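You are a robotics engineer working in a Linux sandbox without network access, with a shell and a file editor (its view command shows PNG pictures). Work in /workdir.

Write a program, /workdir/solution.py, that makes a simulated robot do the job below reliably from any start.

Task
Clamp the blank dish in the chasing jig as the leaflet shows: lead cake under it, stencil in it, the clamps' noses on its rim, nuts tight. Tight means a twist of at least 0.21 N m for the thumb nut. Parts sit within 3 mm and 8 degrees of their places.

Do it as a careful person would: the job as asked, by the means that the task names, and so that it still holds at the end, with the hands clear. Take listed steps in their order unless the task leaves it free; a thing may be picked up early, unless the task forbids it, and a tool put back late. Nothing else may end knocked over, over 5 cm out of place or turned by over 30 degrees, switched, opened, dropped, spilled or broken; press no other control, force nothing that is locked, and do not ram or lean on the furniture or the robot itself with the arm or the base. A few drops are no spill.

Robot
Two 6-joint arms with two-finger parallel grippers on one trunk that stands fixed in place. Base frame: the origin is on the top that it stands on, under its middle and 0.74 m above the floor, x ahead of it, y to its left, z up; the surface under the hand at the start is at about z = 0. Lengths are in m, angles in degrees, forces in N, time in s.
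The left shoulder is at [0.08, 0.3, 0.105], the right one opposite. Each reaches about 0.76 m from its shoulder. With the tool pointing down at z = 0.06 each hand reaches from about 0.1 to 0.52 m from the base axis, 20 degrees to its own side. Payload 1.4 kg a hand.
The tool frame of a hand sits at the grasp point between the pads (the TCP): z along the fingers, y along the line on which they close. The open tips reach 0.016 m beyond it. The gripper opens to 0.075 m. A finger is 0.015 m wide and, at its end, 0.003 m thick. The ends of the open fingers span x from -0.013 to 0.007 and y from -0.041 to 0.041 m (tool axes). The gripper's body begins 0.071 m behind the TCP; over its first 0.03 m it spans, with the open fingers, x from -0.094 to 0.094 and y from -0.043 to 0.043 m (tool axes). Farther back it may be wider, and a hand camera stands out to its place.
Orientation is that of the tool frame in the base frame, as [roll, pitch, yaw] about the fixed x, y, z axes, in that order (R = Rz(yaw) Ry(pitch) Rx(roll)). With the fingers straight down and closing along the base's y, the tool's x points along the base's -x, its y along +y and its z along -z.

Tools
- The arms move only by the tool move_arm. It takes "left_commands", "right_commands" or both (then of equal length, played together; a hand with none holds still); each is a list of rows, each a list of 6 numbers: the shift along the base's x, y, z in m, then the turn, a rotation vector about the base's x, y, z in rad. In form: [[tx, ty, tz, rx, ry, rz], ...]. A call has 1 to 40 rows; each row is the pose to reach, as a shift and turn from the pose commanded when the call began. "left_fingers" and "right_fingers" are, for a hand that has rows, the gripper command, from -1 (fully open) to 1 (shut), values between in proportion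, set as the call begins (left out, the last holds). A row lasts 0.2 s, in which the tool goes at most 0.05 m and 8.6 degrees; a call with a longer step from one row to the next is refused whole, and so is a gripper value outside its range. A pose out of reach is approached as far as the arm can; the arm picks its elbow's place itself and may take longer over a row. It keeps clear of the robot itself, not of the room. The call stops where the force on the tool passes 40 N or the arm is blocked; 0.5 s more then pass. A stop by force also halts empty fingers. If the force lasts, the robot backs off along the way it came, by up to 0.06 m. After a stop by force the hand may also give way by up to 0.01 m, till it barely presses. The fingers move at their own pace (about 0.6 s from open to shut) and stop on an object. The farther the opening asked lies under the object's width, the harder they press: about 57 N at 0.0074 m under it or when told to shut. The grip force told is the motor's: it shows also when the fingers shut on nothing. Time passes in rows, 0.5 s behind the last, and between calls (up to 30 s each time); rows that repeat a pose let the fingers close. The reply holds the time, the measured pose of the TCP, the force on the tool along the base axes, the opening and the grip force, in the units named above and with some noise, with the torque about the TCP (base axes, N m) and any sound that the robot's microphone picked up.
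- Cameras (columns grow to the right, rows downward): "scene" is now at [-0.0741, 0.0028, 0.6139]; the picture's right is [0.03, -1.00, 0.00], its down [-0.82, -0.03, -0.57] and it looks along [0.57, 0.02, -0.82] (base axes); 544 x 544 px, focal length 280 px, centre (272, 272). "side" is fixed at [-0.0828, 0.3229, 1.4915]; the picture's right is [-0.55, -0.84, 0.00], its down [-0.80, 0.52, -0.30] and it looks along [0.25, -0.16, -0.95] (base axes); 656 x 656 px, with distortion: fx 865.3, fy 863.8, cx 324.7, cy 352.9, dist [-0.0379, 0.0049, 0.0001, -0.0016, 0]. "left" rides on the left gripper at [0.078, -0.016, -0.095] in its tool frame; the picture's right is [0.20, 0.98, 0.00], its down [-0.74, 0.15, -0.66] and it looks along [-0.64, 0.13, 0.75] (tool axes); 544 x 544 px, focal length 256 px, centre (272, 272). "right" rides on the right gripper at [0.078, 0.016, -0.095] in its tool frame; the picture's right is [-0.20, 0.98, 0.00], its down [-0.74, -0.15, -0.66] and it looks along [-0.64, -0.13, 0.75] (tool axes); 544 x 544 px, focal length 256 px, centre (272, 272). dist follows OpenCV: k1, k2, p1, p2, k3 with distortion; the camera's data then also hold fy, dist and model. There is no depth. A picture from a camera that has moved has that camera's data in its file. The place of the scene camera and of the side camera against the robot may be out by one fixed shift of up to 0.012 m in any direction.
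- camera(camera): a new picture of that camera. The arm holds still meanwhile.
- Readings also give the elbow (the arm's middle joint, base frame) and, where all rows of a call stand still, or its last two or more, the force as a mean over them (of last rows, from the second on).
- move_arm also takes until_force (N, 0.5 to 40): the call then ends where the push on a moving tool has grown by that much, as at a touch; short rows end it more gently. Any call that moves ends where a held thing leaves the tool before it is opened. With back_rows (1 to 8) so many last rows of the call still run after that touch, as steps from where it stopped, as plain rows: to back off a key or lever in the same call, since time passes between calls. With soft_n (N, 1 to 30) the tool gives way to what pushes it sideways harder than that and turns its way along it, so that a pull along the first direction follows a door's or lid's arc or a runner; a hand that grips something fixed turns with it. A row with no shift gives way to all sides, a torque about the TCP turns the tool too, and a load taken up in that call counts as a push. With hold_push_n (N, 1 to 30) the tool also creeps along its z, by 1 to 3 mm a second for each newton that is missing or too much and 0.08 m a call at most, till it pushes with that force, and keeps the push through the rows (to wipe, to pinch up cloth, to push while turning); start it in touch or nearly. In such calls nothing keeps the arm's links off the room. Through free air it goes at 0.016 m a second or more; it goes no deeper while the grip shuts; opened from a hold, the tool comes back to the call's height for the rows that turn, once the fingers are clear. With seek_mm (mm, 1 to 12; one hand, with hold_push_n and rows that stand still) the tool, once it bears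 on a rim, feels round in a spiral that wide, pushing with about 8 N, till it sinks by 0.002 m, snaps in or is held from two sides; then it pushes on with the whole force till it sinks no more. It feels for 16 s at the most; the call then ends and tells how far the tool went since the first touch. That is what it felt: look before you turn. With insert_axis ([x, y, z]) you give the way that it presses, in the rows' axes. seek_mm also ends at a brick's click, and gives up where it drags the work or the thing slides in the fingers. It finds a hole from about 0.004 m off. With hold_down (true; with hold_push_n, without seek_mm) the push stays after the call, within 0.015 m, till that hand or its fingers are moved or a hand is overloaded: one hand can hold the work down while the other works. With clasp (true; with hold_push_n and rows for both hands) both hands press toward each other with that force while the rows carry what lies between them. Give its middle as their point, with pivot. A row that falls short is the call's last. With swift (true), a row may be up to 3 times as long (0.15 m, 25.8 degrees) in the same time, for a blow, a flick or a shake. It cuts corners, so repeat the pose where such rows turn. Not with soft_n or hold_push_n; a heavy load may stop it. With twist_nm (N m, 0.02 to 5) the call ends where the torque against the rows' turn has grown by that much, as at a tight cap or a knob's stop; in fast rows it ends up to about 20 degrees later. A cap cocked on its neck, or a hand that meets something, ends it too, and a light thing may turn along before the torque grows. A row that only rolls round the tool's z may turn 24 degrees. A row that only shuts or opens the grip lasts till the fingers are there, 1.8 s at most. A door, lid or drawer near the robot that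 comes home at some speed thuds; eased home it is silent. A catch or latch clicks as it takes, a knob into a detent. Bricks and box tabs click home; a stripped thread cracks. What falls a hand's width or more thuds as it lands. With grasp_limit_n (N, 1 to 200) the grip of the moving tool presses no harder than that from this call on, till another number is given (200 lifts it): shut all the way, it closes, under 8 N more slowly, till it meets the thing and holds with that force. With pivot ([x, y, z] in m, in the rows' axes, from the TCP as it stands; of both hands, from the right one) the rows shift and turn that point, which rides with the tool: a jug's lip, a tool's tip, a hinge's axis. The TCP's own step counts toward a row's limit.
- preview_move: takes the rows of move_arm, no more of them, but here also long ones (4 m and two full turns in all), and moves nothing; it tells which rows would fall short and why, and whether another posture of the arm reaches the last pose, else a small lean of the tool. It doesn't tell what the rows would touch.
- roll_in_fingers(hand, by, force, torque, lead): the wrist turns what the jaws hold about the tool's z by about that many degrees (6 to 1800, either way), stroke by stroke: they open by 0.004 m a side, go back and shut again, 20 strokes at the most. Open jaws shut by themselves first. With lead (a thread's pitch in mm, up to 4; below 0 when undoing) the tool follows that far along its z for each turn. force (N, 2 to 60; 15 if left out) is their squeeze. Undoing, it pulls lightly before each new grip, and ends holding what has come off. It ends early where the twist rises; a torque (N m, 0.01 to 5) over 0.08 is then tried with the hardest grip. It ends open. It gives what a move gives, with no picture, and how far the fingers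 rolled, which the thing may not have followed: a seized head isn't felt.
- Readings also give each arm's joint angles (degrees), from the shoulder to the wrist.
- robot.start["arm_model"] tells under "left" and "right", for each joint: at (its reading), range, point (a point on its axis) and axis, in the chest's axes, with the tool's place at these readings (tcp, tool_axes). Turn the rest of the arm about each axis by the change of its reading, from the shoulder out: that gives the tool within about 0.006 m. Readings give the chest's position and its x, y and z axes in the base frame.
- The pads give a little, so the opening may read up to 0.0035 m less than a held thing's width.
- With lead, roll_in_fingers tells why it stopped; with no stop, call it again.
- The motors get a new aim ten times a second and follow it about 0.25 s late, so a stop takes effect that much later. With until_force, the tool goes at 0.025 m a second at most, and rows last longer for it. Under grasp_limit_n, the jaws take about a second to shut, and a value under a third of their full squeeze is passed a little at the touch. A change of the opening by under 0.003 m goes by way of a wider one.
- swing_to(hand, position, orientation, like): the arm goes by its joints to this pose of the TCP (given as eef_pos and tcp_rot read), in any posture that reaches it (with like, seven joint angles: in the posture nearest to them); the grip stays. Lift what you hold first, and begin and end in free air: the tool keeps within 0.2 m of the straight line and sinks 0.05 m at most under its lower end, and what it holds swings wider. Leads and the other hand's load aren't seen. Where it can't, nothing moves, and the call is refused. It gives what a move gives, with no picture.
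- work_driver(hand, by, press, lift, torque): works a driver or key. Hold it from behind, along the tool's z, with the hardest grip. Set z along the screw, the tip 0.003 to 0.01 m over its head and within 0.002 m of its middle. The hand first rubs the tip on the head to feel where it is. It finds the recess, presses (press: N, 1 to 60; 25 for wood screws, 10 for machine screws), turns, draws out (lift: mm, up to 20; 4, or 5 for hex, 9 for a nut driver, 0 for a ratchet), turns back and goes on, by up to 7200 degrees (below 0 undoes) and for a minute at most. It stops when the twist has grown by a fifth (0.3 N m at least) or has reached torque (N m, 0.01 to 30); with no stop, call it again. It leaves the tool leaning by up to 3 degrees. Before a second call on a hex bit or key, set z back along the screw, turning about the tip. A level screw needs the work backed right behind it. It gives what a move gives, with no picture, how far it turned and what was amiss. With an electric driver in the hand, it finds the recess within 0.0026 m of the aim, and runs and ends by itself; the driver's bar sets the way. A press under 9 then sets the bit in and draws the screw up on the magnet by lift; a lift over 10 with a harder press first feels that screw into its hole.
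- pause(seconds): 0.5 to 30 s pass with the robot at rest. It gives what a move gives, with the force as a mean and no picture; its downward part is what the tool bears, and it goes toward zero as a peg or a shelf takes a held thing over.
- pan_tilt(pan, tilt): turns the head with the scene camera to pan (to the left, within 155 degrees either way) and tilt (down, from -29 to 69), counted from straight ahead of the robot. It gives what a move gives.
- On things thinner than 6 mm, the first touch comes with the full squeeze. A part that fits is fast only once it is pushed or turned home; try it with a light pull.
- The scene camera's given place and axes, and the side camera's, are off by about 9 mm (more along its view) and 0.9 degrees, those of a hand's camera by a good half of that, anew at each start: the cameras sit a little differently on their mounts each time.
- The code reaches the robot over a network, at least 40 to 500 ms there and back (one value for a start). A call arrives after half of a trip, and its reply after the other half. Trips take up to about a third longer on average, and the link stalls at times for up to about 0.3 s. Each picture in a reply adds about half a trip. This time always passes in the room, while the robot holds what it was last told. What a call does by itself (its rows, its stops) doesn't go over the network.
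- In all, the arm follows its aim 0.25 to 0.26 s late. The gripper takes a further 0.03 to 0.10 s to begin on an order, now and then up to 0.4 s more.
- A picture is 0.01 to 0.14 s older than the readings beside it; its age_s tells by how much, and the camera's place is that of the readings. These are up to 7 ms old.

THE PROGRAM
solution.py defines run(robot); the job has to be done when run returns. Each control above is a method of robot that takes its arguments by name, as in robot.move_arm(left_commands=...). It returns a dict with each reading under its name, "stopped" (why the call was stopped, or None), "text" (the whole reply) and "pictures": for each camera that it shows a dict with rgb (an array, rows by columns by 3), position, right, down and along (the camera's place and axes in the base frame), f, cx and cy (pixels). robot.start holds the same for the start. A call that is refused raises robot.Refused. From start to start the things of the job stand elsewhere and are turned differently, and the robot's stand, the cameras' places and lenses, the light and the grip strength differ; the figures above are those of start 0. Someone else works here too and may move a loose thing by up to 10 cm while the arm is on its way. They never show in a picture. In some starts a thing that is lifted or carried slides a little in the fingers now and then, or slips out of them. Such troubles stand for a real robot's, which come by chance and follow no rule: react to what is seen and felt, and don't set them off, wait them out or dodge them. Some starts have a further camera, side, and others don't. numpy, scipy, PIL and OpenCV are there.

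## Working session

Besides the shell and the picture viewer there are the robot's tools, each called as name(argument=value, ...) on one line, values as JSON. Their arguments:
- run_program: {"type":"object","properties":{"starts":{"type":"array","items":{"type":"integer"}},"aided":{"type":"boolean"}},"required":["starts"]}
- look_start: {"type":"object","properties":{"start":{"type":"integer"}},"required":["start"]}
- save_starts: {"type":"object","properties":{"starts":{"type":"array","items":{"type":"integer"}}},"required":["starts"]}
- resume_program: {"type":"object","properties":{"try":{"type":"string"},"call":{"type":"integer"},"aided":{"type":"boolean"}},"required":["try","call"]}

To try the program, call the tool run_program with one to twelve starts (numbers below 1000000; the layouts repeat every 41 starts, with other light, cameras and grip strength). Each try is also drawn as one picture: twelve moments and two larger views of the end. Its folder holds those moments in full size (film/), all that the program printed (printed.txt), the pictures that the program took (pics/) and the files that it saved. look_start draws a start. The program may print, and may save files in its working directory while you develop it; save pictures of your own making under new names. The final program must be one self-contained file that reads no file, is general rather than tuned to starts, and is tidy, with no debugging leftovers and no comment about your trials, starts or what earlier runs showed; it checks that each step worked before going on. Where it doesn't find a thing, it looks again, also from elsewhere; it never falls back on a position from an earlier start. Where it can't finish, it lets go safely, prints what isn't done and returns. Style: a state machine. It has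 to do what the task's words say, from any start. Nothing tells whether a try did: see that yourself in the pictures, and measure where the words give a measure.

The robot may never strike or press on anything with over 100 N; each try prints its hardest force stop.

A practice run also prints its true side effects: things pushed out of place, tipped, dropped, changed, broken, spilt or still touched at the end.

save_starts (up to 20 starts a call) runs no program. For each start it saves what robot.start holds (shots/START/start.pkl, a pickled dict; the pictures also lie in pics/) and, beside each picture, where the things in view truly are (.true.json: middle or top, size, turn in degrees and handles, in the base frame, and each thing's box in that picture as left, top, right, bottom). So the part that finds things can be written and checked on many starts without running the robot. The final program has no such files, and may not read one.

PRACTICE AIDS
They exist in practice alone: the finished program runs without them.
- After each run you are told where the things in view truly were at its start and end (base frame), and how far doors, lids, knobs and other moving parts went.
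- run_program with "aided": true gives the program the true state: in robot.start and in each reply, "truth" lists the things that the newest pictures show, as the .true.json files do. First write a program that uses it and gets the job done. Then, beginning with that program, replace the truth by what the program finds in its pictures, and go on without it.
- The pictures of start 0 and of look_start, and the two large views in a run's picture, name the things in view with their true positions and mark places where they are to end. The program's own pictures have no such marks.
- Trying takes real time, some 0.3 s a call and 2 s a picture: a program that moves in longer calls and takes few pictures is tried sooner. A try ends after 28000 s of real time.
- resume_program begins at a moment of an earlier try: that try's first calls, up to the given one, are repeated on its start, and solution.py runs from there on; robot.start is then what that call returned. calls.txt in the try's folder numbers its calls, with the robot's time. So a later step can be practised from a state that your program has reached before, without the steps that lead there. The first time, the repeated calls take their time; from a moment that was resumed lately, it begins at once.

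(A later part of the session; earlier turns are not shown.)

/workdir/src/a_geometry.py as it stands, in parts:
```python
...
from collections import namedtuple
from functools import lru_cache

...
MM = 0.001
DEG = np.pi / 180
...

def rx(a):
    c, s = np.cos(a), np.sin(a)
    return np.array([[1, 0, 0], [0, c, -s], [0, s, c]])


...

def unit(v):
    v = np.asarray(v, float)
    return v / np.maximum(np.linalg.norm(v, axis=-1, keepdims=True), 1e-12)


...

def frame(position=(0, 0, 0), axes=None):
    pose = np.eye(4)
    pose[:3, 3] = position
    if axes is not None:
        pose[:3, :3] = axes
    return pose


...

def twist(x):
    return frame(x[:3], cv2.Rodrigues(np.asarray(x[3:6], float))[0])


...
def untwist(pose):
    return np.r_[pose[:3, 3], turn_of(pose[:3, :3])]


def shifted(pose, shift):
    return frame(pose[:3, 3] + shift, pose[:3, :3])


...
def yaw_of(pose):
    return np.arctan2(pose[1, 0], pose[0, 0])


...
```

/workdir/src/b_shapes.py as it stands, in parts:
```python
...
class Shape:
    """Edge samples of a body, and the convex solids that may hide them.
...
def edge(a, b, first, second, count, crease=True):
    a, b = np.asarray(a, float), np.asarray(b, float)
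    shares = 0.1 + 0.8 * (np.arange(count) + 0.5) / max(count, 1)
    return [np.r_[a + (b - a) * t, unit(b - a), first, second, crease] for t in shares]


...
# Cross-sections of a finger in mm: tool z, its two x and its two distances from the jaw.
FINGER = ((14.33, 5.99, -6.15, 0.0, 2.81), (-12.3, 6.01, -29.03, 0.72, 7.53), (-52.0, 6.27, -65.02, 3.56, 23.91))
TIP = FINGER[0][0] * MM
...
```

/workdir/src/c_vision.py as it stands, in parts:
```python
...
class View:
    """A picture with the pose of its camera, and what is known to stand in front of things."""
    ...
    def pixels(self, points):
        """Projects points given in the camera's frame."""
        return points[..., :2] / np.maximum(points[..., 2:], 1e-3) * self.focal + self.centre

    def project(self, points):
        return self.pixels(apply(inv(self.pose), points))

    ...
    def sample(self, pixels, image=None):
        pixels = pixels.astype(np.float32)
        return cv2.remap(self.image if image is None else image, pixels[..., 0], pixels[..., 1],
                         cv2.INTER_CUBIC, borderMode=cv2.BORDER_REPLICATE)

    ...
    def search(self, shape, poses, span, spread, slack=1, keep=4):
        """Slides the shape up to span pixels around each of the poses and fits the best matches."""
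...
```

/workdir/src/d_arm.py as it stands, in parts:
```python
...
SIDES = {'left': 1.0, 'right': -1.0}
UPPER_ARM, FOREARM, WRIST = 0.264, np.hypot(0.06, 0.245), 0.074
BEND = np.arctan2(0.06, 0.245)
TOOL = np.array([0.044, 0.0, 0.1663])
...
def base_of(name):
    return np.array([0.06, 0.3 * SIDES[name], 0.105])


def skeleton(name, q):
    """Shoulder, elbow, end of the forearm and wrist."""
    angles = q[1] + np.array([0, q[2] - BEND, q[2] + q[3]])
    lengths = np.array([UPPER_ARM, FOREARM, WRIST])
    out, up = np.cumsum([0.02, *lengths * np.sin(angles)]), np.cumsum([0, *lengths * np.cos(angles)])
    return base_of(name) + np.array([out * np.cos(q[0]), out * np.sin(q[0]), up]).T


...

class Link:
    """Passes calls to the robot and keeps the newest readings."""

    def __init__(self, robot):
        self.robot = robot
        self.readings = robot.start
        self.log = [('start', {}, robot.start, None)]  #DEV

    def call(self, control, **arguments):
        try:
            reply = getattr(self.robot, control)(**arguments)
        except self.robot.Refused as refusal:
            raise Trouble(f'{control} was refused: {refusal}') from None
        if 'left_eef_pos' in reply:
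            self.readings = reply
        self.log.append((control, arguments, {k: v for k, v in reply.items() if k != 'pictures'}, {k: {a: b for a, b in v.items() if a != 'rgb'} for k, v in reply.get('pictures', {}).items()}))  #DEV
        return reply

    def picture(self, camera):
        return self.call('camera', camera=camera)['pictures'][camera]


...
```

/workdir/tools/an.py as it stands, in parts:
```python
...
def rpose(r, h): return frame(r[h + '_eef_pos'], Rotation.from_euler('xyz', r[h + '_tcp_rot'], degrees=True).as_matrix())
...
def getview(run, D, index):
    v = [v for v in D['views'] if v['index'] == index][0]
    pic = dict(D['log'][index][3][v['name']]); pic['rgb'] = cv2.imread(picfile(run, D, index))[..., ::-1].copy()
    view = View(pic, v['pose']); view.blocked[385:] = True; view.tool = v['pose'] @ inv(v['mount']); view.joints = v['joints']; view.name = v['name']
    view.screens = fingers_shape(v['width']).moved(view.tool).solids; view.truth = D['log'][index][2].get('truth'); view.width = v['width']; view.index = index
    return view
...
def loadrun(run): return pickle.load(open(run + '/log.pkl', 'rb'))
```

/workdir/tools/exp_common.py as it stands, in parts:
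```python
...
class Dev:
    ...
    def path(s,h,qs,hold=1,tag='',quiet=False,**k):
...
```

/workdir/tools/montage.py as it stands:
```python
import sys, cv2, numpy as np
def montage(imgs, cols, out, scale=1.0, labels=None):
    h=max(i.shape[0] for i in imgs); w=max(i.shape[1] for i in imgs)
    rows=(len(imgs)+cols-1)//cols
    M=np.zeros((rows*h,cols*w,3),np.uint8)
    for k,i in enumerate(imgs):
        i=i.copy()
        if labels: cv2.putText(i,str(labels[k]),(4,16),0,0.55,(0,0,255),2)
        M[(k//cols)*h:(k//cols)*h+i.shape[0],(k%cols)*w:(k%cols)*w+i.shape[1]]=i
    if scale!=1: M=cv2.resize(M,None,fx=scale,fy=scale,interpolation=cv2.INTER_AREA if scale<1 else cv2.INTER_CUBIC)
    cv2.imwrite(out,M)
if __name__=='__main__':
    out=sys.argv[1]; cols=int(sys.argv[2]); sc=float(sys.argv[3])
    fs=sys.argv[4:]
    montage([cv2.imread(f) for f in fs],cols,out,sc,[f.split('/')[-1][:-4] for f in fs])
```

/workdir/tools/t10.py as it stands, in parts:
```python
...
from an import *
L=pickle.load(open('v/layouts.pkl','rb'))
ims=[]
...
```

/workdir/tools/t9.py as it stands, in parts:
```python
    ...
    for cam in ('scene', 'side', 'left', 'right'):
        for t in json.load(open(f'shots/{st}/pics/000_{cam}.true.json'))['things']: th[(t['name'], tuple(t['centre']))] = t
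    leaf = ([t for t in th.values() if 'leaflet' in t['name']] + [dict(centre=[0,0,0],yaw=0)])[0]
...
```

View /workdir/v/a.png

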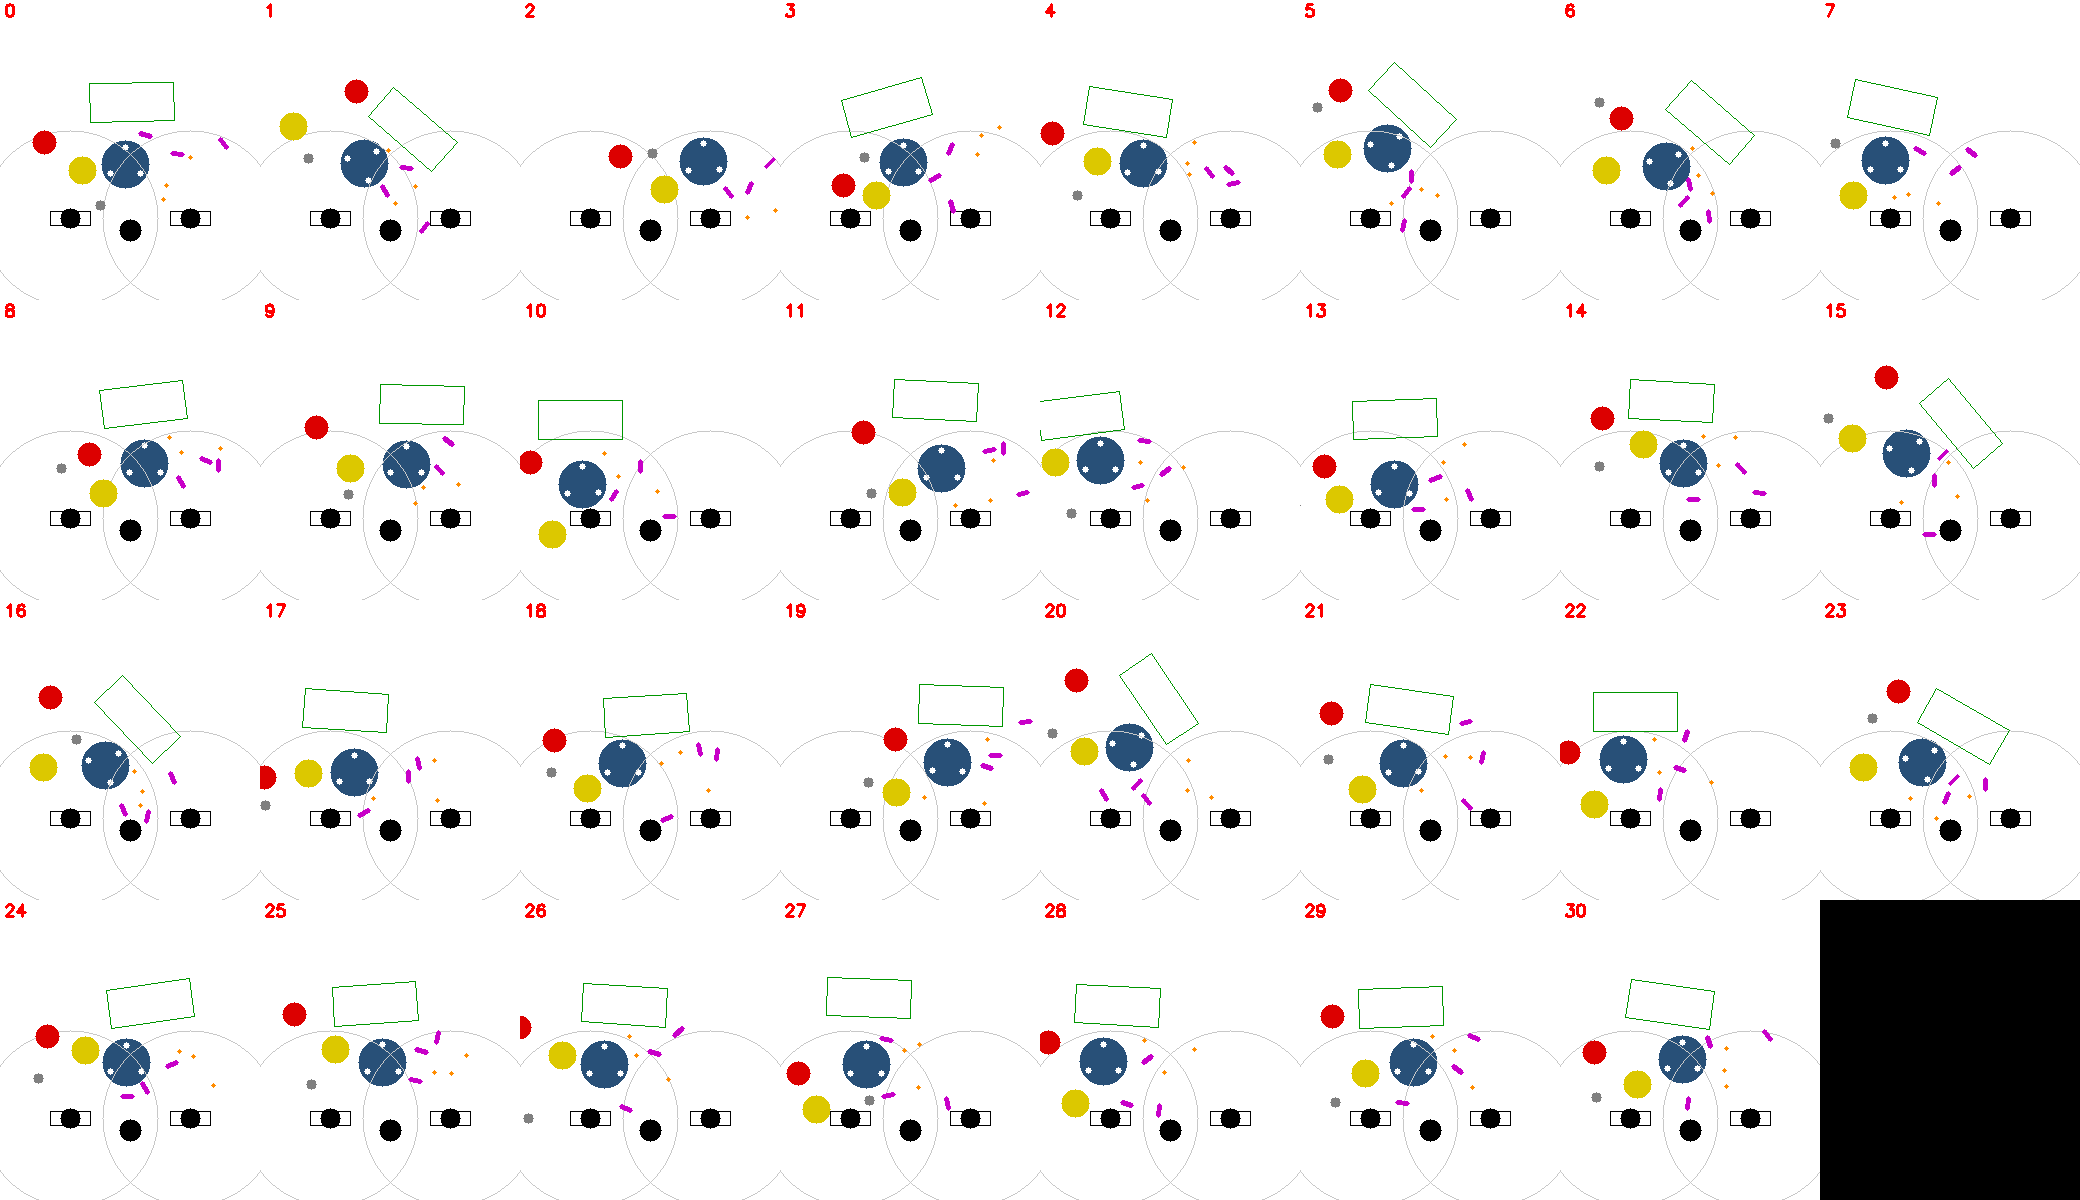

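View /workdir/start0/pics/000_side.png

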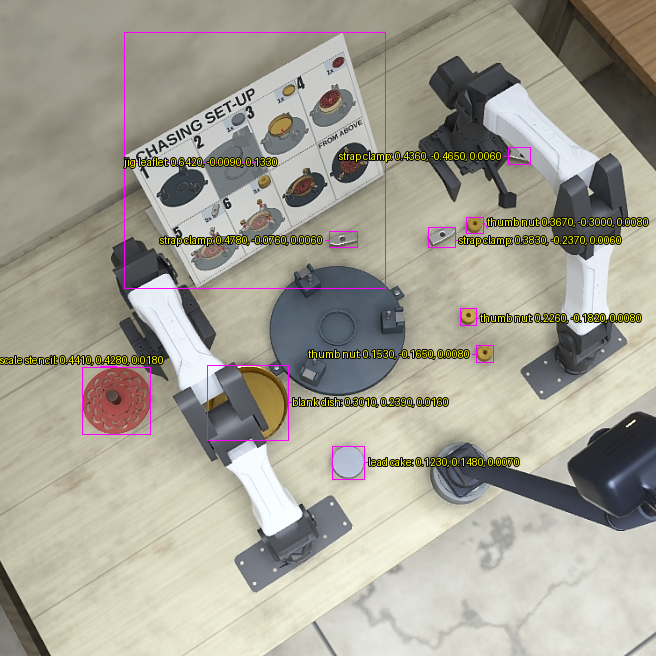

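```bash
cd /workdir && mkdir -p old && cp -r src old/src2 && python3 - <<'E'
import re
s=open('src/a_geometry.py').read()
a=s.index('def rx(a):'); b=s.index('def unit(v):')
s=s[:a]+'''def turn_about(axis, angle):
    """The rotation about a base axis, for one angle or an array of them."""
    i, j = (axis + 1) % 3, (axis + 2) % 3
    axes = np.zeros(np.shape(angle) + (3, 3))
    axes[..., axis, axis] = 1
    axes[..., i, i] = axes[..., j, j] = np.cos(angle)
    axes[..., j, i], axes[..., i, j] = np.sin(angle), -np.sin(angle)
    return axes


rx, ry, rz = (partial(turn_about, axis) for axis in range(3))


'''+s[b:]
a=s.index('def frame('); b=s.index('def twist(')
s=s[:a]+'''def frame(position=(0, 0, 0), axes=np.eye(3)):
    pose = np.zeros(np.broadcast_shapes(np.shape(position)[:-1], np.shape(axes)[:-2]) + (4, 4))
    pose[..., :3, 3], pose[..., :3, :3], pose[..., 3, 3] = position, axes, 1
    return pose


def flat(x, y, yaw=0.0, z=0.0):
    return frame((x, y, z), rz(yaw))


def inv(pose):
    return frame(-pose[:3, :3].T @ pose[:3, 3], pose[:3, :3].T)


def apply(pose, points):
    """Points of a body at one pose, or at each of an array of poses."""
    points = np.asarray(points)
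    position = pose[..., :3, 3] if min(pose.ndim - 1, points.ndim) == 1 else pose[..., None, :3, 3]
    return points @ np.swapaxes(pose[..., :3, :3], -1, -2) + position


'''+s[b:]
s=s.replace("return frame(pose[:3, 3] + shift, pose[:3, :3])","return frame(pose[..., :3, 3] + shift, pose[..., :3, :3])")
s=s.replace("from functools import lru_cache","from functools import lru_cache, partial")
s=s.replace("return np.arctan2(pose[1, 0], pose[0, 0])","return np.arctan2(pose[..., 1, 0], pose[..., 0, 0])")
open('src/a_geometry.py','w').write(s)

s=open('src/d_arm.py').read()
a=s.index('def skeleton('); b=s.index('class Link:')
s=s[:a]+'''def link_frames(name, q):
    """Frames at the shoulder, the elbow, the forearm's end, the wrist and the TCP."""
    swing = frame(base_of(name), rz(q[..., 0]))
    shoulder = swing @ frame((SHOULDER, 0, 0), ry(q[..., 1]))
    elbow = shoulder @ frame((0, 0, UPPER_ARM), ry(q[..., 2]))
    forearm = elbow @ frame((-0.06, 0, 0.245), ry(q[..., 3]))
    wrist = forearm @ frame((0, 0, WRIST), rx(q[..., 4]) @ rz(q[..., 5]))
    return shoulder, elbow, forearm, wrist, wrist @ frame(TOOL)


def forward(name, q):
    return link_frames(name, q)[-1]


def inverse(name, pose):
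    """The joints for a pose or an array of poses; NaN where it is out of reach."""
    x, y, z = np.moveaxis(apply(pose, -TOOL) - base_of(name), -1, 0)
    swing = np.arctan2(y, x)
    axes = rz(-swing) @ pose[..., :3, :3]
    pitch = np.arctan2(axes[..., 0, 2], axes[..., 2, 2]) % (2 * np.pi)
    out, up = np.hypot(x, y) - SHOULDER - WRIST * np.sin(pitch), z - WRIST * np.cos(pitch)
    cosine = (out * out + up * up - UPPER_ARM ** 2 - FOREARM ** 2) / (2 * UPPER_ARM * FOREARM)
    elbow = np.arccos(np.where(np.abs(cosine) <= 1, cosine, np.nan))
    shoulder = np.arctan2(out, up) - np.arctan2(FOREARM * np.sin(elbow), UPPER_ARM + FOREARM * cosine)
    return np.stack([swing, shoulder, elbow + BEND, pitch - shoulder - elbow - BEND,
                     np.arcsin(np.clip(-axes[..., 1, 2], -1, 1)), np.arctan2(axes[..., 1, 0], axes[..., 1, 1])], -1)


def balls_along(a, b, radius, count):
    return np.c_[np.linspace(a, b, count), np.broadcast_to(radius, count)] * MM


@lru_cache(None)
def hand_balls(name, opening_mm):
    """Balls (x, y, z, radius) that fill the fingers, the gripper's body and the camera."""
    side, balls = SIDES[name], []
    for z in (13, 8, 2, -5, -13, -23, -34, -47, -60):
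        front, back, inner, outer = (np.interp(-z, -FINGER[:, 0], column) for column in FINGER.T[1:])
        radius, count = (outer - inner) / 2, 3 + int((front - back) / 15)
        for y in np.array([1, -1]) * (opening_mm / 2 + inner + radius):
            balls.append(balls_along((front - radius, y, z), (back + radius, y, z), radius, count))
    for y in (-22, 22):
        balls.append(balls_along((-72, y, -88), (-16, y, -88), 24, 3))
    balls.append(balls_along((-44, 0, -112), (-44, 0, -140), 42, 2))
    balls.append(balls_along((10, -8 * side, -118), (62, -14 * side, -108), 14, 3))
    balls.append(balls_along((82, -17 * side, -99), (82, -17 * side, -99), 20, 1))
    return np.vstack(balls)


LINK_BALLS = (balls_along((0, 0, 100), (0, 0, 264), np.array([38, 38, 42, 45, 50]), 5),
              balls_along((-60, 0, 20), (-60, 0, 245), np.array([48, 44, 38, 38, 38, 42]), 6),
              balls_along((0, 0, 74), (-55, 0, 74), 40, 2))


def arm_balls(name, q, hand):
    """Centres and radii of the balls that fill an arm, the hand's first."""
    shoulder, elbow, forearm, _, tool = link_frames(name, q)
    groups = list(zip((tool, shoulder, elbow, forearm), (hand, *LINK_BALLS)))
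    return (np.concatenate([apply(pose, balls[:, :3]) for pose, balls in groups], -2),
            np.concatenate([balls[:, 3] for _, balls in groups]))


'''+s[b:]
s=s.replace("UPPER_ARM, FOREARM, WRIST = 0.264, np.hypot(0.06, 0.245), 0.074","SHOULDER, UPPER_ARM, FOREARM, WRIST = 0.02, 0.264, np.hypot(0.06, 0.245), 0.074")
open('src/d_arm.py','w').write(s)
s=open('src/b_shapes.py').read()
s=s.replace("FINGER = ((14.33, 5.99, -6.15, 0.0, 2.81), (-12.3, 6.01, -29.03, 0.72, 7.53), (-52.0, 6.27, -65.02, 3.56, 23.91))","FINGER = np.array([[14.33, 5.99, -6.15, 0.0, 2.81], [-12.3, 6.01, -29.03, 0.72, 7.53],\n                   [-52.0, 6.27, -65.02, 3.56, 23.91]])")
open('src/b_shapes.py','w').write(s)
E
cat > tools/t11.py <<'E'
import sys; sys.path.insert(0,'tools')
from an import *
ims=[]
for st,cam in ((0,'side'),(1,'side'),(12,'scene'),(5,'scene'),(18,'scene'),(1,'scene')):
    s=pickle.load(open(f'shots/{st}/start.pkl','rb')); view=View(s['pictures'][cam]); z=656/view.rgb.shape[0]
    im=cv2.resize(np.ascontiguousarray(view.rgb[...,::-1]),(656,656),interpolation=cv2.INTER_CUBIC)
    im=(255*(im/255.)**0.6).astype(np.uint8)
    for h in SIDES:
        T=rpose(s,h); q=inverse(h,T); assert np.allclose(forward(h,q),T,atol=1e-6)
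        c,r=arm_balls(h,q,hand_balls(h,75)); loc=apply(inv(view.pose),c)
        m=np.zeros((656,656),np.uint8)
        for p,rr in zip(loc,r):
            d=unit(np.random.randn(200,3)); px=view.pixels(p+rr*d)*z
            cv2.fillConvexPoly(m,cv2.convexHull(px.astype(np.int32)),1)
        cv2.drawContours(im,cv2.findContours(m,cv2.RETR_LIST,cv2.CHAIN_APPROX_NONE)[0],-1,(0,255,0),1)
    ims.append(im)
print(len(r))
montage(ims,3,'v/a.png',1)
E
python3 tools/t11.py
```

```text
115
```

View /workdir/v/a.png

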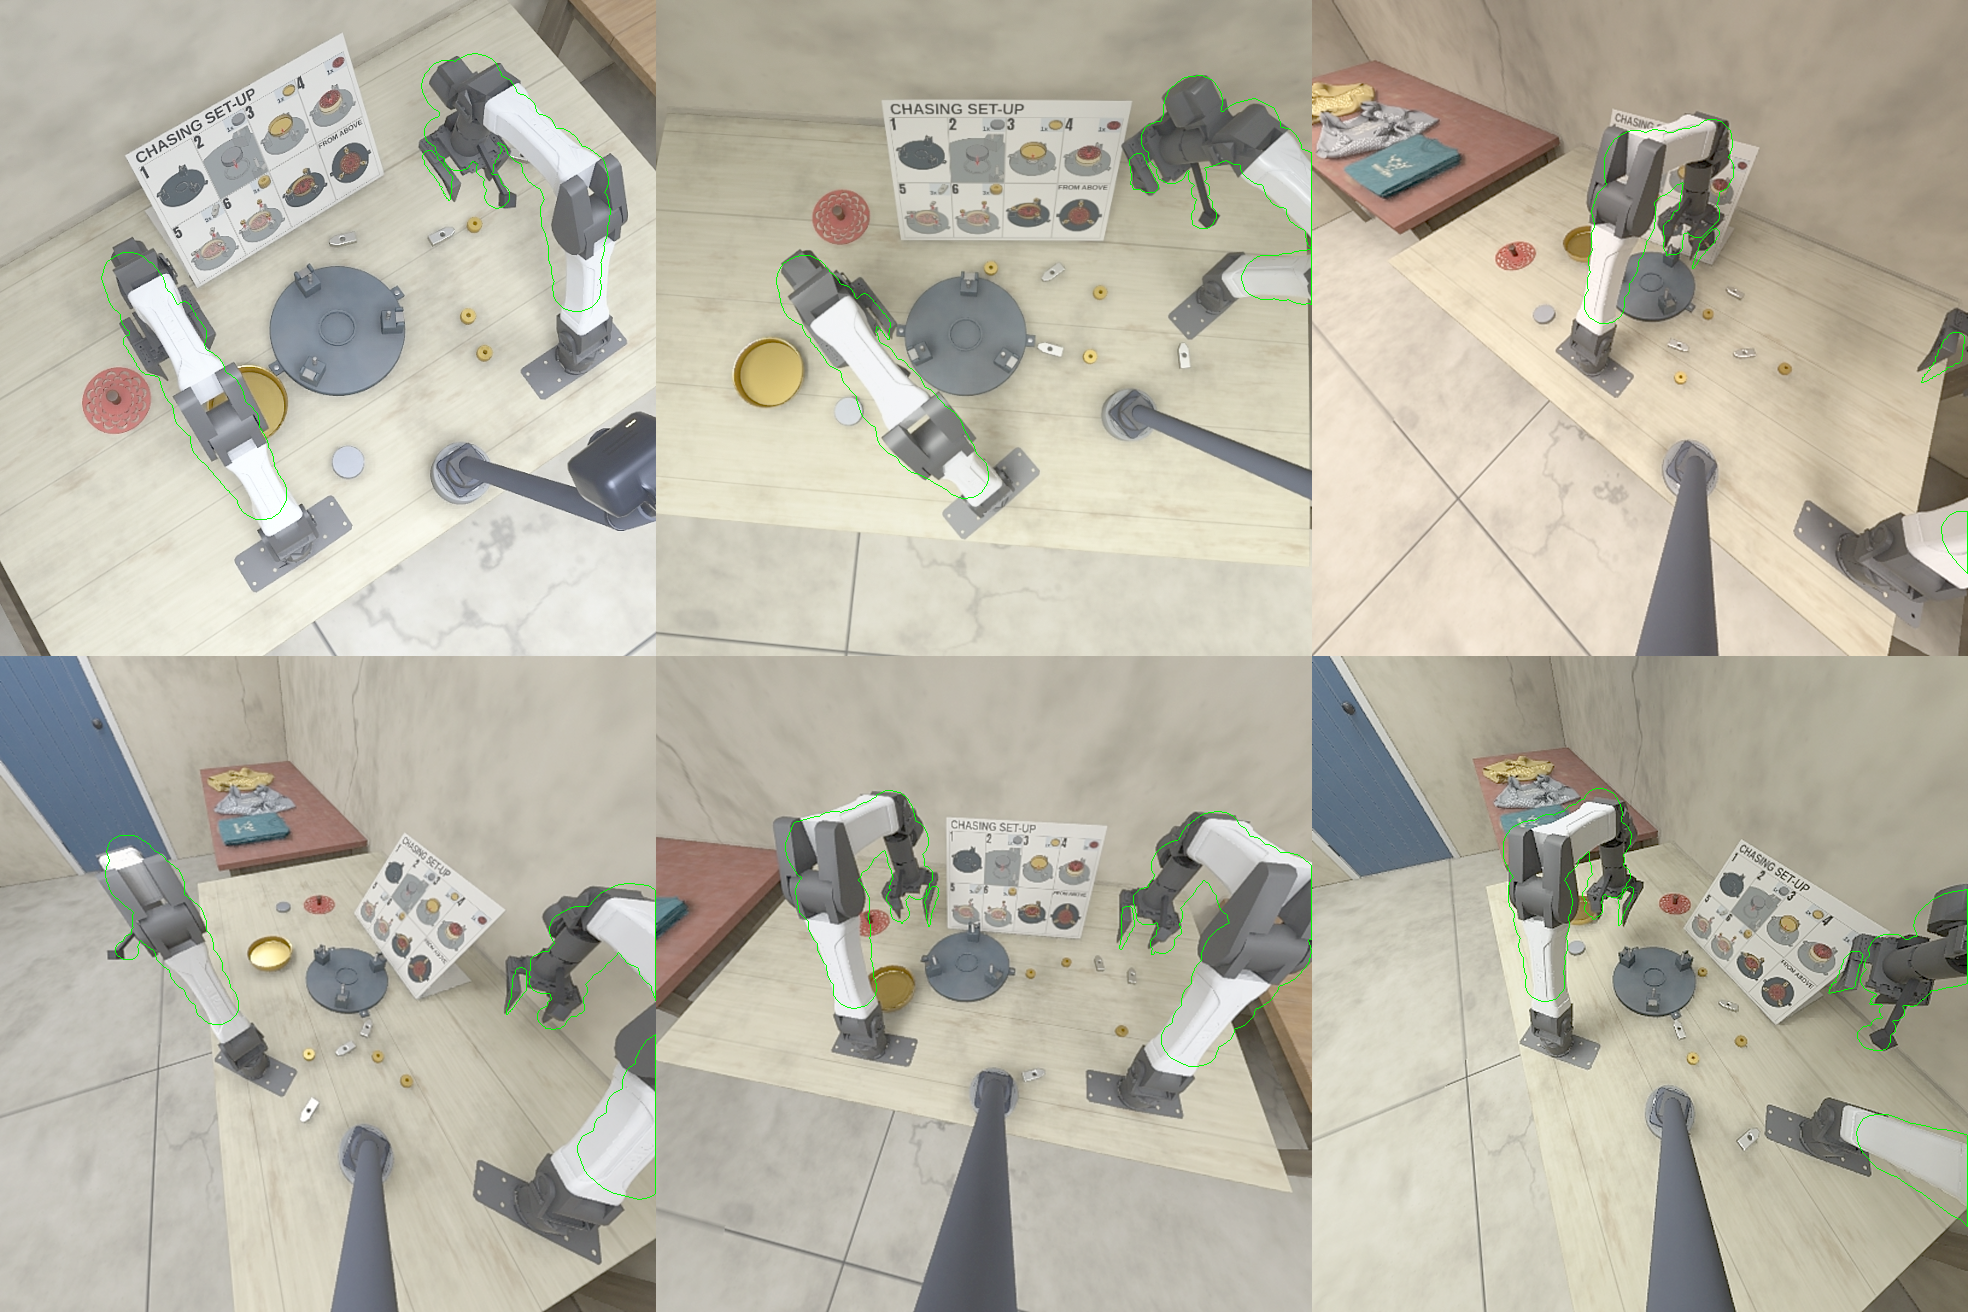

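```bash
cd /workdir && cat > tools/t12.py <<'E'
import sys; sys.path.insert(0,'tools')
from an import *
import json
L=pickle.load(open('v/layouts.pkl','rb'))
def leaflet_shape():
    corners = np.array([[-96.5, 210, 0], [-96.5, -210, 0], [50, -210, 265], [50, 210, 265]]) * MM
    face = unit(np.cross(corners[1] - corners[0], corners[2] - corners[1]))
    return Shape([row for a, b in zip(corners, np.roll(corners, -1, 0)) for row in edge(a, b, face, -face, 30)])
LEAF=leaflet_shape()
ims=[]
for st in (0,1,5,18,23,7,9,14):
    s=pickle.load(open(f'shots/{st}/start.pkl','rb')); view=View(s['pictures']['scene']); t=L[st]['leaf']
    T=flat(*t['centre'][:2],(t['yaw']+90)*DEG)
    fit=view.search(LEAF,[T],15,(20*MM,)*3+(1.5*DEG,)*3,1)
    print(st,np.round(untwist(inv(T)@fit.pose)*np.r_[[1e3]*3,[1/DEG]*3],1),fit.quality)
    a,b=np.meshgrid(np.linspace(0.24,-0.24,480),np.linspace(1.1,-0.1,363))
    P=np.stack([-0.0965+b*0.1465,a,b*0.265],-1)
    ims.append(view.sample(view.project(apply(fit.pose,P.reshape(-1,3)).reshape(P.shape))).clip(0,255).astype(np.uint8)[...,::-1])
montage(ims,4,'v/a.png',1)
# colours
from collections import defaultdict
C=defaultdict(list); crops=defaultdict(list)
for st in range(31):
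    s=pickle.load(open(f'shots/{st}/start.pkl','rb'))
    for cam in ('scene','left','right'):
        view=View(s['pictures'][cam])
        for t in json.load(open(f'shots/{st}/pics/000_{cam}.true.json'))['things']:
            if 'leaf' in t['name'] or 'box' not in t: continue
            l,tp,r,b=t['box']; u,v=(l+r)/2,(tp+b)/2; h=int(max(r-l,b-tp)*0.8)+2
            im=cv2.getRectSubPix(view.rgb,(2*h,2*h),(u,v))
            crops[t['name']].append(cv2.resize(im[...,::-1],(64,64),interpolation=cv2.INTER_CUBIC))
al=[]
for k,v in crops.items():
    print(k,len(v)); v=v[:120]; al+=v+[np.zeros((64,64,3),np.uint8)]*(-len(v)%30)
montage(al,30,'v/b.png',1)
E
python3 tools/t12.py
```

```text
0 [-11.6   8.9  -0.3  -0.2  -0.    0.1] 1.0
1 [14.  -0.9 -4.1 -0.1  0.7  0.8] 0.9437354803085327
5 [ 3.6 14.8 -2.5  0.4  0.3  0.5] 1.0
18 [16.  10.5 10.5 -0.2 -0.3  0.1] 0.9833333492279053
23 [ 8.4  6.2 21.3  0.6 -0.   1.4] 0.9916666746139526
7 [ 7.5 -4.2 21.8  0.4 -0.1  0.5] 0.7627545595169067
9 [-2.2 17.1  0.8  0.2 -1.2 -0.7] 0.80258709192276
14 [ 3.8  6.6 -9.2 -0.4 -0.7  1.3] 0.9379234313964844
lead cake 37
blank dish 47
scale stencil 52
strap clamp 127
thumb nut 124
```

View /workdir/v/a.png

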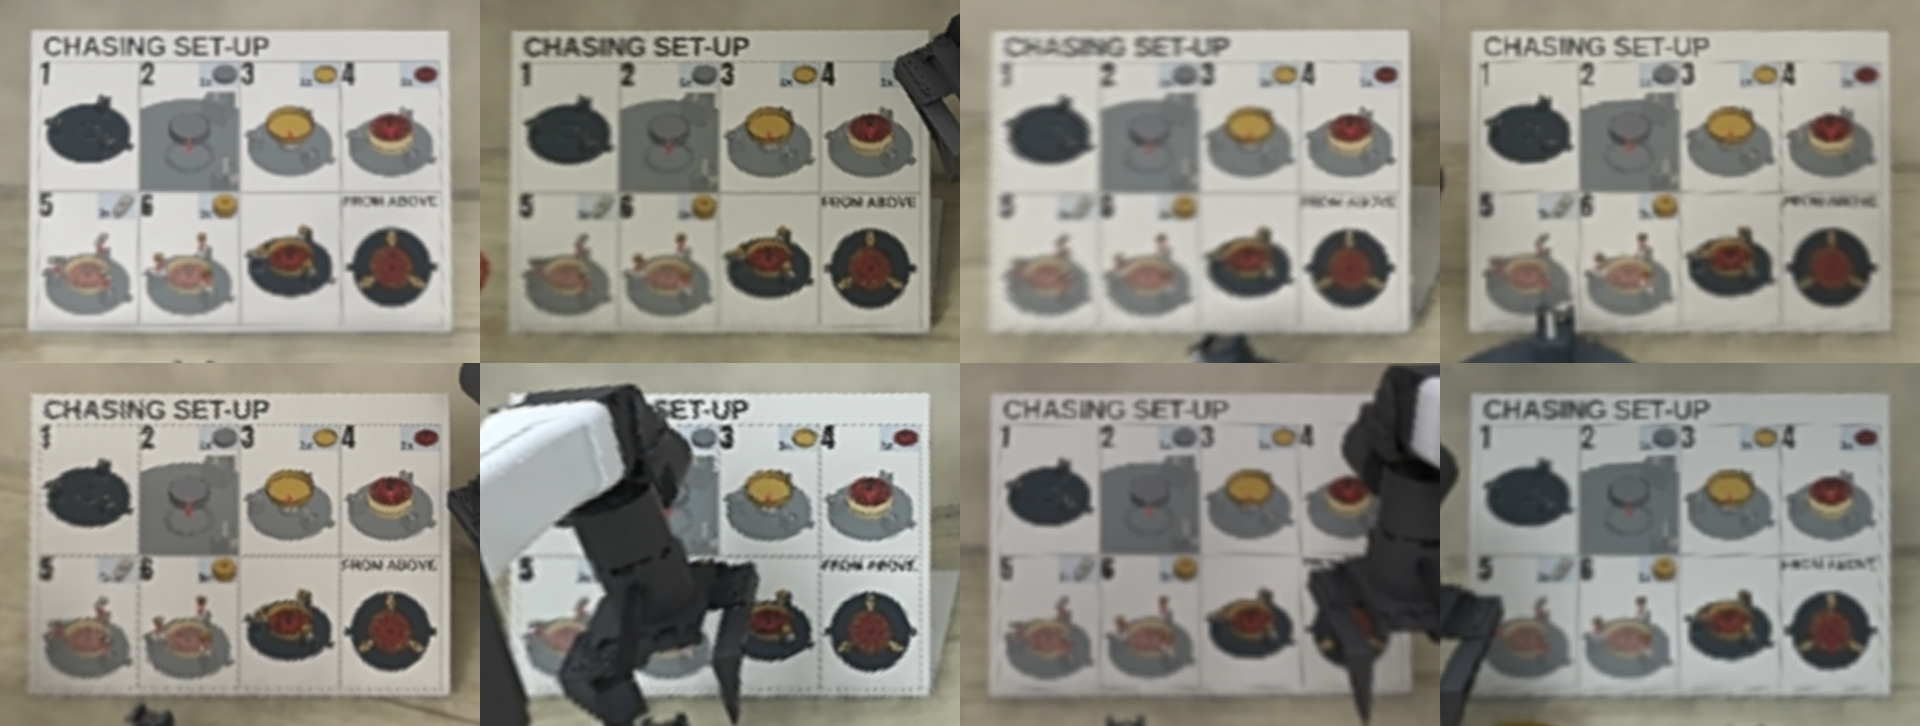

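View /workdir/v/b.png

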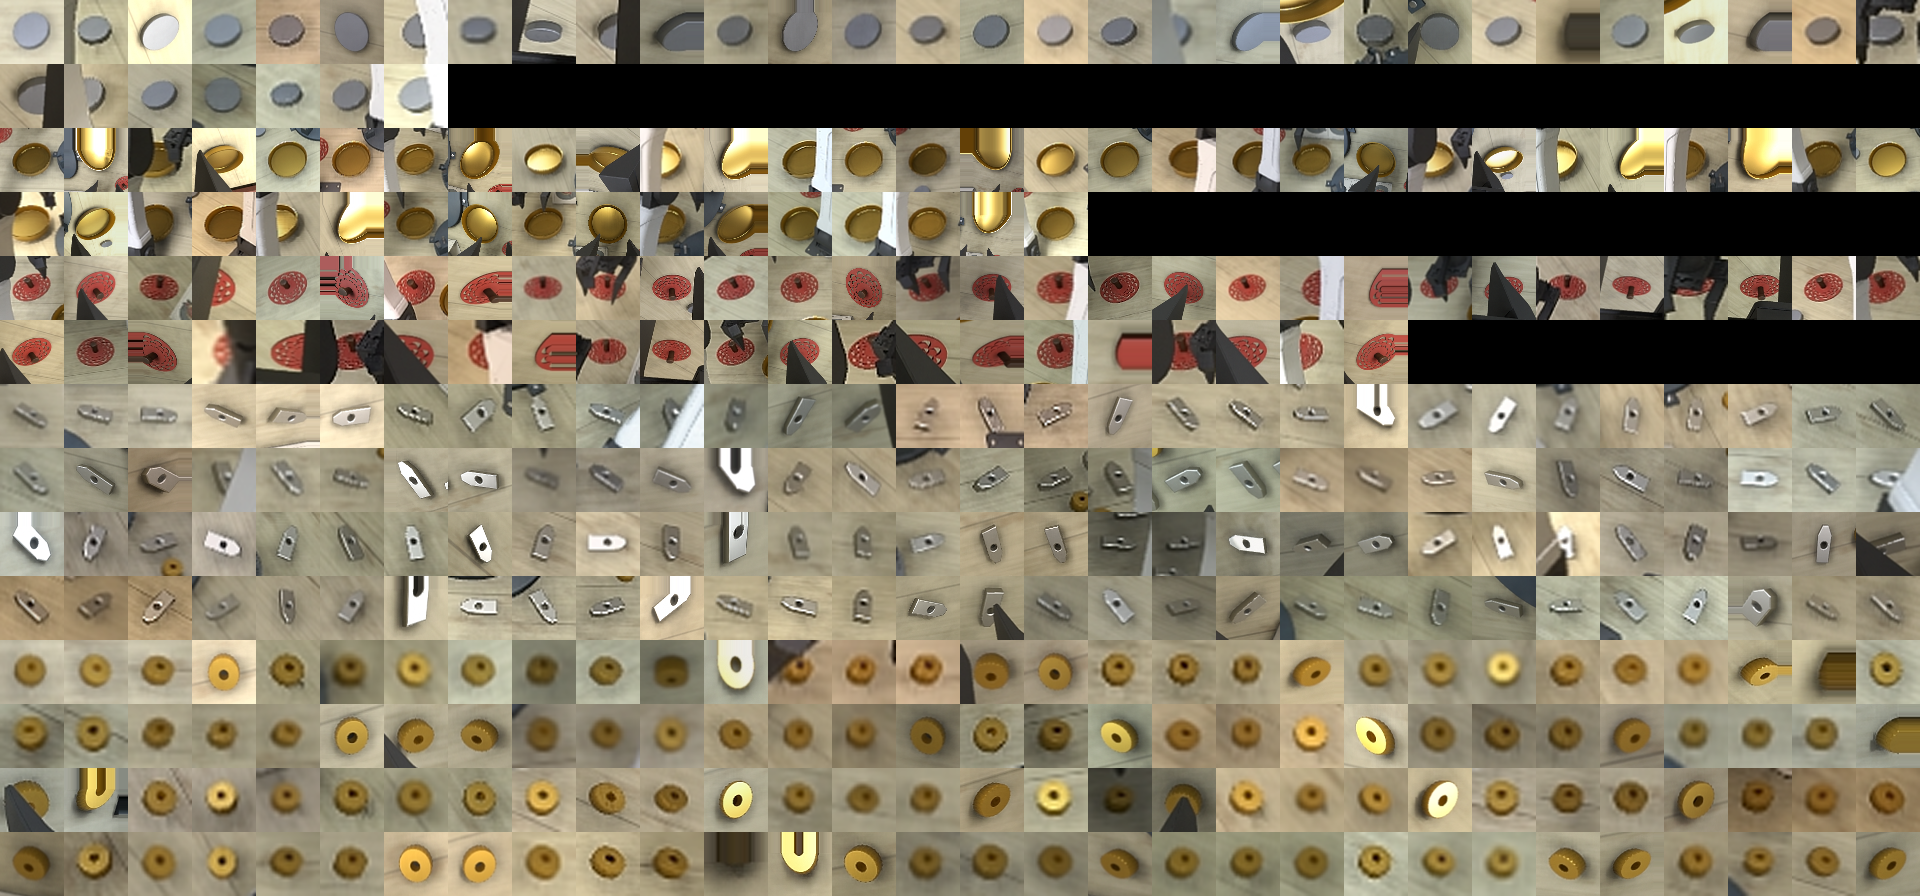

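```bash
cd /workdir && ls runs && python3 - <<'E'
import sys; sys.path.insert(0,'tools')
from an import *
for r in sorted(glob.glob('runs/*')):
    try: D=loadrun(r); print(r,len(D['log']),[ (v['index'],v['name'][0]) for v in D['views']][:60])
    except Exception as e: print(r,e)
E
cat runs/008_start0/printed.txt | cut -c1-170 | grep -v settle | head -70
```

```text
003_start5
004_start0
005_start0
006_start0
007_start0
008_start0
009_start0
010_start0
011_start0
012_start0
013_start0
runs/003_start5 [Errno 2] No such file or directory: 'runs/003_start5/log.pkl'
runs/004_start0 list indices must be integers or slices, not str
runs/005_start0 list indices must be integers or slices, not str
runs/006_start0 list indices must be integers or slices, not str
runs/007_start0 list indices must be integers or slices, not str
runs/008_start0 134 [(3, 'r'), (5, 'r'), (7, 'r'), (11, 'l'), (13, 'l'), (15, 'l'), (18, 'l'), (26, 'l'), (28, 'l'), (46, 'l'), (57, 'l'), (59, 'l'), (64, 'l'), (66, 'l'), (83, 'l'), (94, 'l'), (96, 'l'), (102, 'l'), (104, 'l'), (121, 'l'), (132, 'l')]
runs/009_start0 11 [(2, 'r'), (4, 'r'), (10, 'r')]
runs/010_start0 72 [(2, 'r'), (4, 'r'), (10, 'r'), (13, 'r'), (14, 'r'), (23, 'r'), (26, 'r'), (31, 'r'), (36, 'r'), (38, 'r'), (40, 'r'), (45, 'r'), (50, 'r'), (51, 'r'), (57, 'r'), (61, 'r'), (68, 'r'), (71, 'r')]
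runs/011_start0 22 [(7, 'r'), (9, 'r'), (11, 'r'), (13, 'r'), (15, 'r'), (17, 'r'), (19, 'r'), (21, 'r')]
runs/012_start0 99 [(12, 'r'), (35, 'r'), (53, 'r'), (74, 'r'), (78, 'r'), (80, 'r'), (85, 'r'), (90, 'r'), (95, 'r')]
runs/013_start0 59 [(7, 'r'), (9, 'r'), (11, 'r'), (13, 'r'), (15, 'r'), (17, 'r'), (19, 'r'), (21, 'r'), (23, 'r'), (25, 'r'), (27, 'r'), (29, 'r'), (31, 'r'), (33, 'r'), (35, 'r'), (37, 'r'), (39, 'r'), (41, 'r'), (43, 'r'), (45, 'r'), (47, 'r'), (49, 'r'), (51, 'r'), (53, 'r'), (55, 'r'), (57, 'r')]
mount 0.9872351288795471 [-3.4  3.  -9.1] [0.  0.1 0.1]
mount 0.9512439370155334 [ 0.3 -2.2 -4.8] [ 0.2 -0.  -0. ]
right 0 3 [335.4  12.9  -1.3] [-1.8  2.2 -0.1] 0.75 361
      [337.54  18.82   0.07] [ 0.1  -0.56 -0.51 -0.87  0.   -0.11] [-4.37 -2.55 -4.88]
no 1
no 2
right 3 5 [339.5  20.9  -2.9] [-0.3  0.9  0. ] 0.74 555
      [337.73  28.97   0.28] [ 0.37  0.28  0.17 -3.25  0.44 -0.25] [-12.81  -1.35   2.12]
right 4 7 [337.6  29.4   0.2] [ 0.1 -0.1  0.2] 0.67 267
      [337.6   29.27   0.33] [ 0.34  0.38  0.13 -3.28  0.38 -0.33] [-13.08  -1.33   2.53]
left 0 11 [331.6  -3.3   7.8] [-6.4 -0.7  0.2] 0.76 381
      [337.57  29.2    0.35] [ 0.18  0.59  0.57  0.58 -0.91  0.22] [ 7.65 21.95 -1.06]
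no 1
no 2
left 3 13 [333.7  30.6   7. ] [-3.8  0.3  0.5] 0.56 572
      [335.81  30.07   0.64] [-1.27 -0.44  1.55  3.79 -4.16 -0.29] [19.2  -3.12 -0.55]
left 4 15 [335.1  28.6   0.1] [-0.6 -0.2  0.7] 0.7 178
      [337.41  28.74   0.43] [-1.09 -0.22  1.18  4.13 -4.06  0.13] [20.37 -5.23 -0.9 ]
['[337.4  28.5  -0.1] [-0.  -0.   0.5]', '[337.4  28.8  -0. ] [0.  0.1 0.4]', '[337.4  28.9   0.1] [ 0.  -0.1  0.4]', '[337.6  29.4  -0.3] [-0.1  0.1  0.3]', '[337.   28.
   truth [0.123, 0.148, 0.007] -20.0 0
   cake 18 [126.1 145.   -2.8] [ -0.3  -0.3 160. ] 0.89 107
hover n 22 t 45.8 [125.9 145.3  53.6] [-179.8    0.   112.3] F [0.3, -3.4, 1.5] T [-0.09, -0.11, 0.08] w 0.0748 0.1  
down n 23 t 48.2 [125.2 147.7  16.7] [180.   -1.2 112.4] F [-0.3, 0.2, 8.9] T [0.25, -0.38, -0.11] w 0.0749 0.0  
   want [126.1 145.   14.1] [180.    0.  112.5]
shut n 24 t 50.1 [125.6 147.4  16.7] [179.7  -1.1 112.4] F [1.6, -0.7, 9.1] T [0.2, 0.07, -0.06] w 0.0544 57.2  
lift n 25 t 54.0 [127.8 144.9 112.1] [179.7  -1.  112.4] F [0.5, -0.5, -7.9] T [-0.2, 0.01, -0.08] w 0.0544 56.6  
   in hand 26 [ 1.7 -3.5  1. ] [-0.2 -1.   0. ] 0.88 90
   place [337.4  27.5  32.4] [179.    0.2 135.5] [-45.24  34.07  80.29  60.4    3.09  -1.98]
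over n 27 t 59.1 [340.2  29.5 113.7] [179.3   0.2 135.3] F [-8.3, 8.9, -9.3] T [-0.16, -0.07, -0.02] w 0.0544 56.8  
   in hand 28 [ 0.5 -0.3  0.8] [ 0.3 -0.3 -0. ] 0.69 91
low n 37 t 77.3 [336.8  26.4  40.1] [178.5  -0.4 135.7] F [3.0, -2.1, 1.7] T [-0.09, 0.12, -0.08] w 0.0544 56.9  
   in hand 46 [0.2 0.  0.3] [-0.3 -0.1  0. ] 0.83 91
z0.004 n 47 t 93.7 [337.1  27.2  39.4] [178.7  -0.  135.9] F [5.4, -4.2, 5.9] T [-0.02, 0.16, -0.01] w 0.0544 56.7  
      part [336.7  28.9  21.7] [  -0.1   -0.2 -176.5]
z-0.002 n 48 t 95.5 [337.   27.4  38.9] [178.7   0.4 135.9] F [6.7, -6.7, 8.5] T [0.04, 0.29, -0.01] w 0.0544 56.7  
      part [336.6  28.9  21.3] [   0.2    0.  -176.5]
z-0.006 n 49 t 97.2 [337.   27.5  38.5] [178.8   0.7 135.9] F [6.5, -5.9, 10.2] T [0.05, 0.29, 0.01] w 0.0544 56.5  
      part [336.6  28.9  20.8] [   0.5    0.2 -176.5]
z-0.010 n 50 t 98.8 [336.8  27.5  38. ] [178.8   0.7 135.8] F [3.9, -3.8, 9.7] T [0.0, 0.31, 0.07] w 0.0544 57.1  
      part [336.4  29.   20.3] [   0.5    0.1 -176.6]
open n 53 t 103.4 [339.7  30.1  41.5] [178.3   1.  135.7] F [4.0, -5.4, 1.1] T [0.05, -0.06, -0.05] w 0.0686 0.1  
   truth [0.335, 0.03, 0.023] 3.0 0
   cake 57 [338.3  28.   13.3] [  -0.    -0.3 -177. ] 0.81 108
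   truth [0.301, 0.239, 0.016] -6.0 0
   dish 59 [300.5 241.8   0.7] [  0.3  -0.5 174. ] 0.52 180
hover n 60 t 116.2 [284.9 176.6  67.9] [180.    0.3 165.8] F [0.4, 0.7, 3.4] T [0.01, 0.16, -0.06] w 0.0354 0.1  
down n 61 t 118.0 [282.9 177.4  29.1] [180.    0.2 165.9] F [0.3, 0.8, 2.9] T [-0.05, 0.15, -0.03] w 0.0354 0.0  
   want [284.2 177.4  27.1] [180.    0.  165.8]
shut n 62 t 119.9 [280.6 180.   29.2] [178.5  -0.2 166.5] F [-2.0, -1.1, 5.7] T [0.81, -0.34, -0.02] w 0.0054 57.2  
lift n 63 t 123.6 [282.2 178.3 126.6] [179.2  -0.6 166.6] F [0.7, -1.3, -7.1] T [-0.18, -0.1, 0.05] w 0.0035 57.4  
   in hand 64 [4.1 2.1 4.3] [ 2.7 -0.4 -0. ] 0.36 145
   place [274.   29.3  48.7] [175.4   0.3  90.7] [-58.53  20.23  97.16  54.97   0.26  29.67]
over n 65 t 127.7 [270.   26.6 117.5] [176.6   0.9  91.1] F [-4.9, 7.6, -5.7] T [-0.03, 0.28, 0.04] w 0.0035 56.8  
   in hand 66 [-0.1  1.  -0. ] [0.9 0.1 0. ] 0.27 146
low n 74 t 143.4 [272.7  33.4  62.2] [174.9  -1.1  90.9] F [0.8, -0.7, 5.1] T [0.07, 0.16, -0.13] w 0.0035 55.9  
   in hand 83 [-0.4 -0.5 -1.4] [ 0.  -0.2 -0. ] 0.28 150
z0.004 n 84 t 160.1 [272.7  33.4  58.6] [174.3  -0.4  91.3] F [-0.8, -2.1, 9.6] T [0.18, -0.33, 0.02] w 0.0035 57.5  
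      part [335.5  33.5  39.1] [-0.3 -0.5 98.8]
z-0.002 n 85 t 162.0 [271.8  32.9  56.3] [174.   -0.4  91.3] F [-2.1, -2.7, 12.0] T [0.09, -0.6, 0.04] w 0.0039 56.9  
      part [334.8  33.1  37.1] [-0.7 -0.5 98.8]
z-0.006 n 86 t 163.6 [271.7  32.7  54.9] [173.7  -0.3  91.4] F [-2.5, -2.7, 13.1] T [0.13, -0.65, 0.07] w 0.0039 57.4  
      part [334.7  32.9  36. ] [-0.9 -0.3 99. ]
z-0.010 n 87 t 165.3 [271.2  32.5  54.3] [173.7  -0.2  91.5] F [-2.8, -0.8, 13.8] T [0.06, -0.7, 0.06] w 0.0041 57.1  
      part [334.2  32.8  35.4] [-0.9 -0.2 99.1]
open n 90 t 170.1 [274.5  27.6  56.7] [172.4   0.9  92. ] F [0.4, -1.2, -0.1] T [0.05, 0.1, 0.08] w 0.0177 0.0  
   truth [0.337, 0.029, 0.041] -85.0 0
   dish 94 [338.6  27.9  24.3] [ 0.   0.3 95. ] 0.61 180
   truth [0.441, 0.428, 0.018] 103.0 0
   stencil 96 [441.6 428.1  -1. ] [  0.5   0.4 -77. ] 0.85 141
hover n 98 t 188.4 [440.8 427.9  70.5] [-180.    -0.2 -161.1] F [-1.0, 0.7, -3.7] T [0.11, -0.09, -0.05] w 0.036 0.1  
```

```bash
cd /workdir && python3 - <<'E'
import sys; sys.path.insert(0,'tools')
from an import *
r='runs/008_start0'; D=loadrun(r)
ims=[]
for i in (18,28,57,59,64,83,94,96,121):
    v=getview(r,D,i); im=cv2.resize(np.ascontiguousarray(v.rgb[:400,:,::-1]),None,fx=1.2,fy=1.2,interpolation=cv2.INTER_CUBIC); ims.append(im)
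montage(ims,3,'v/a.png',1)
E
```

```text
(no output)
```

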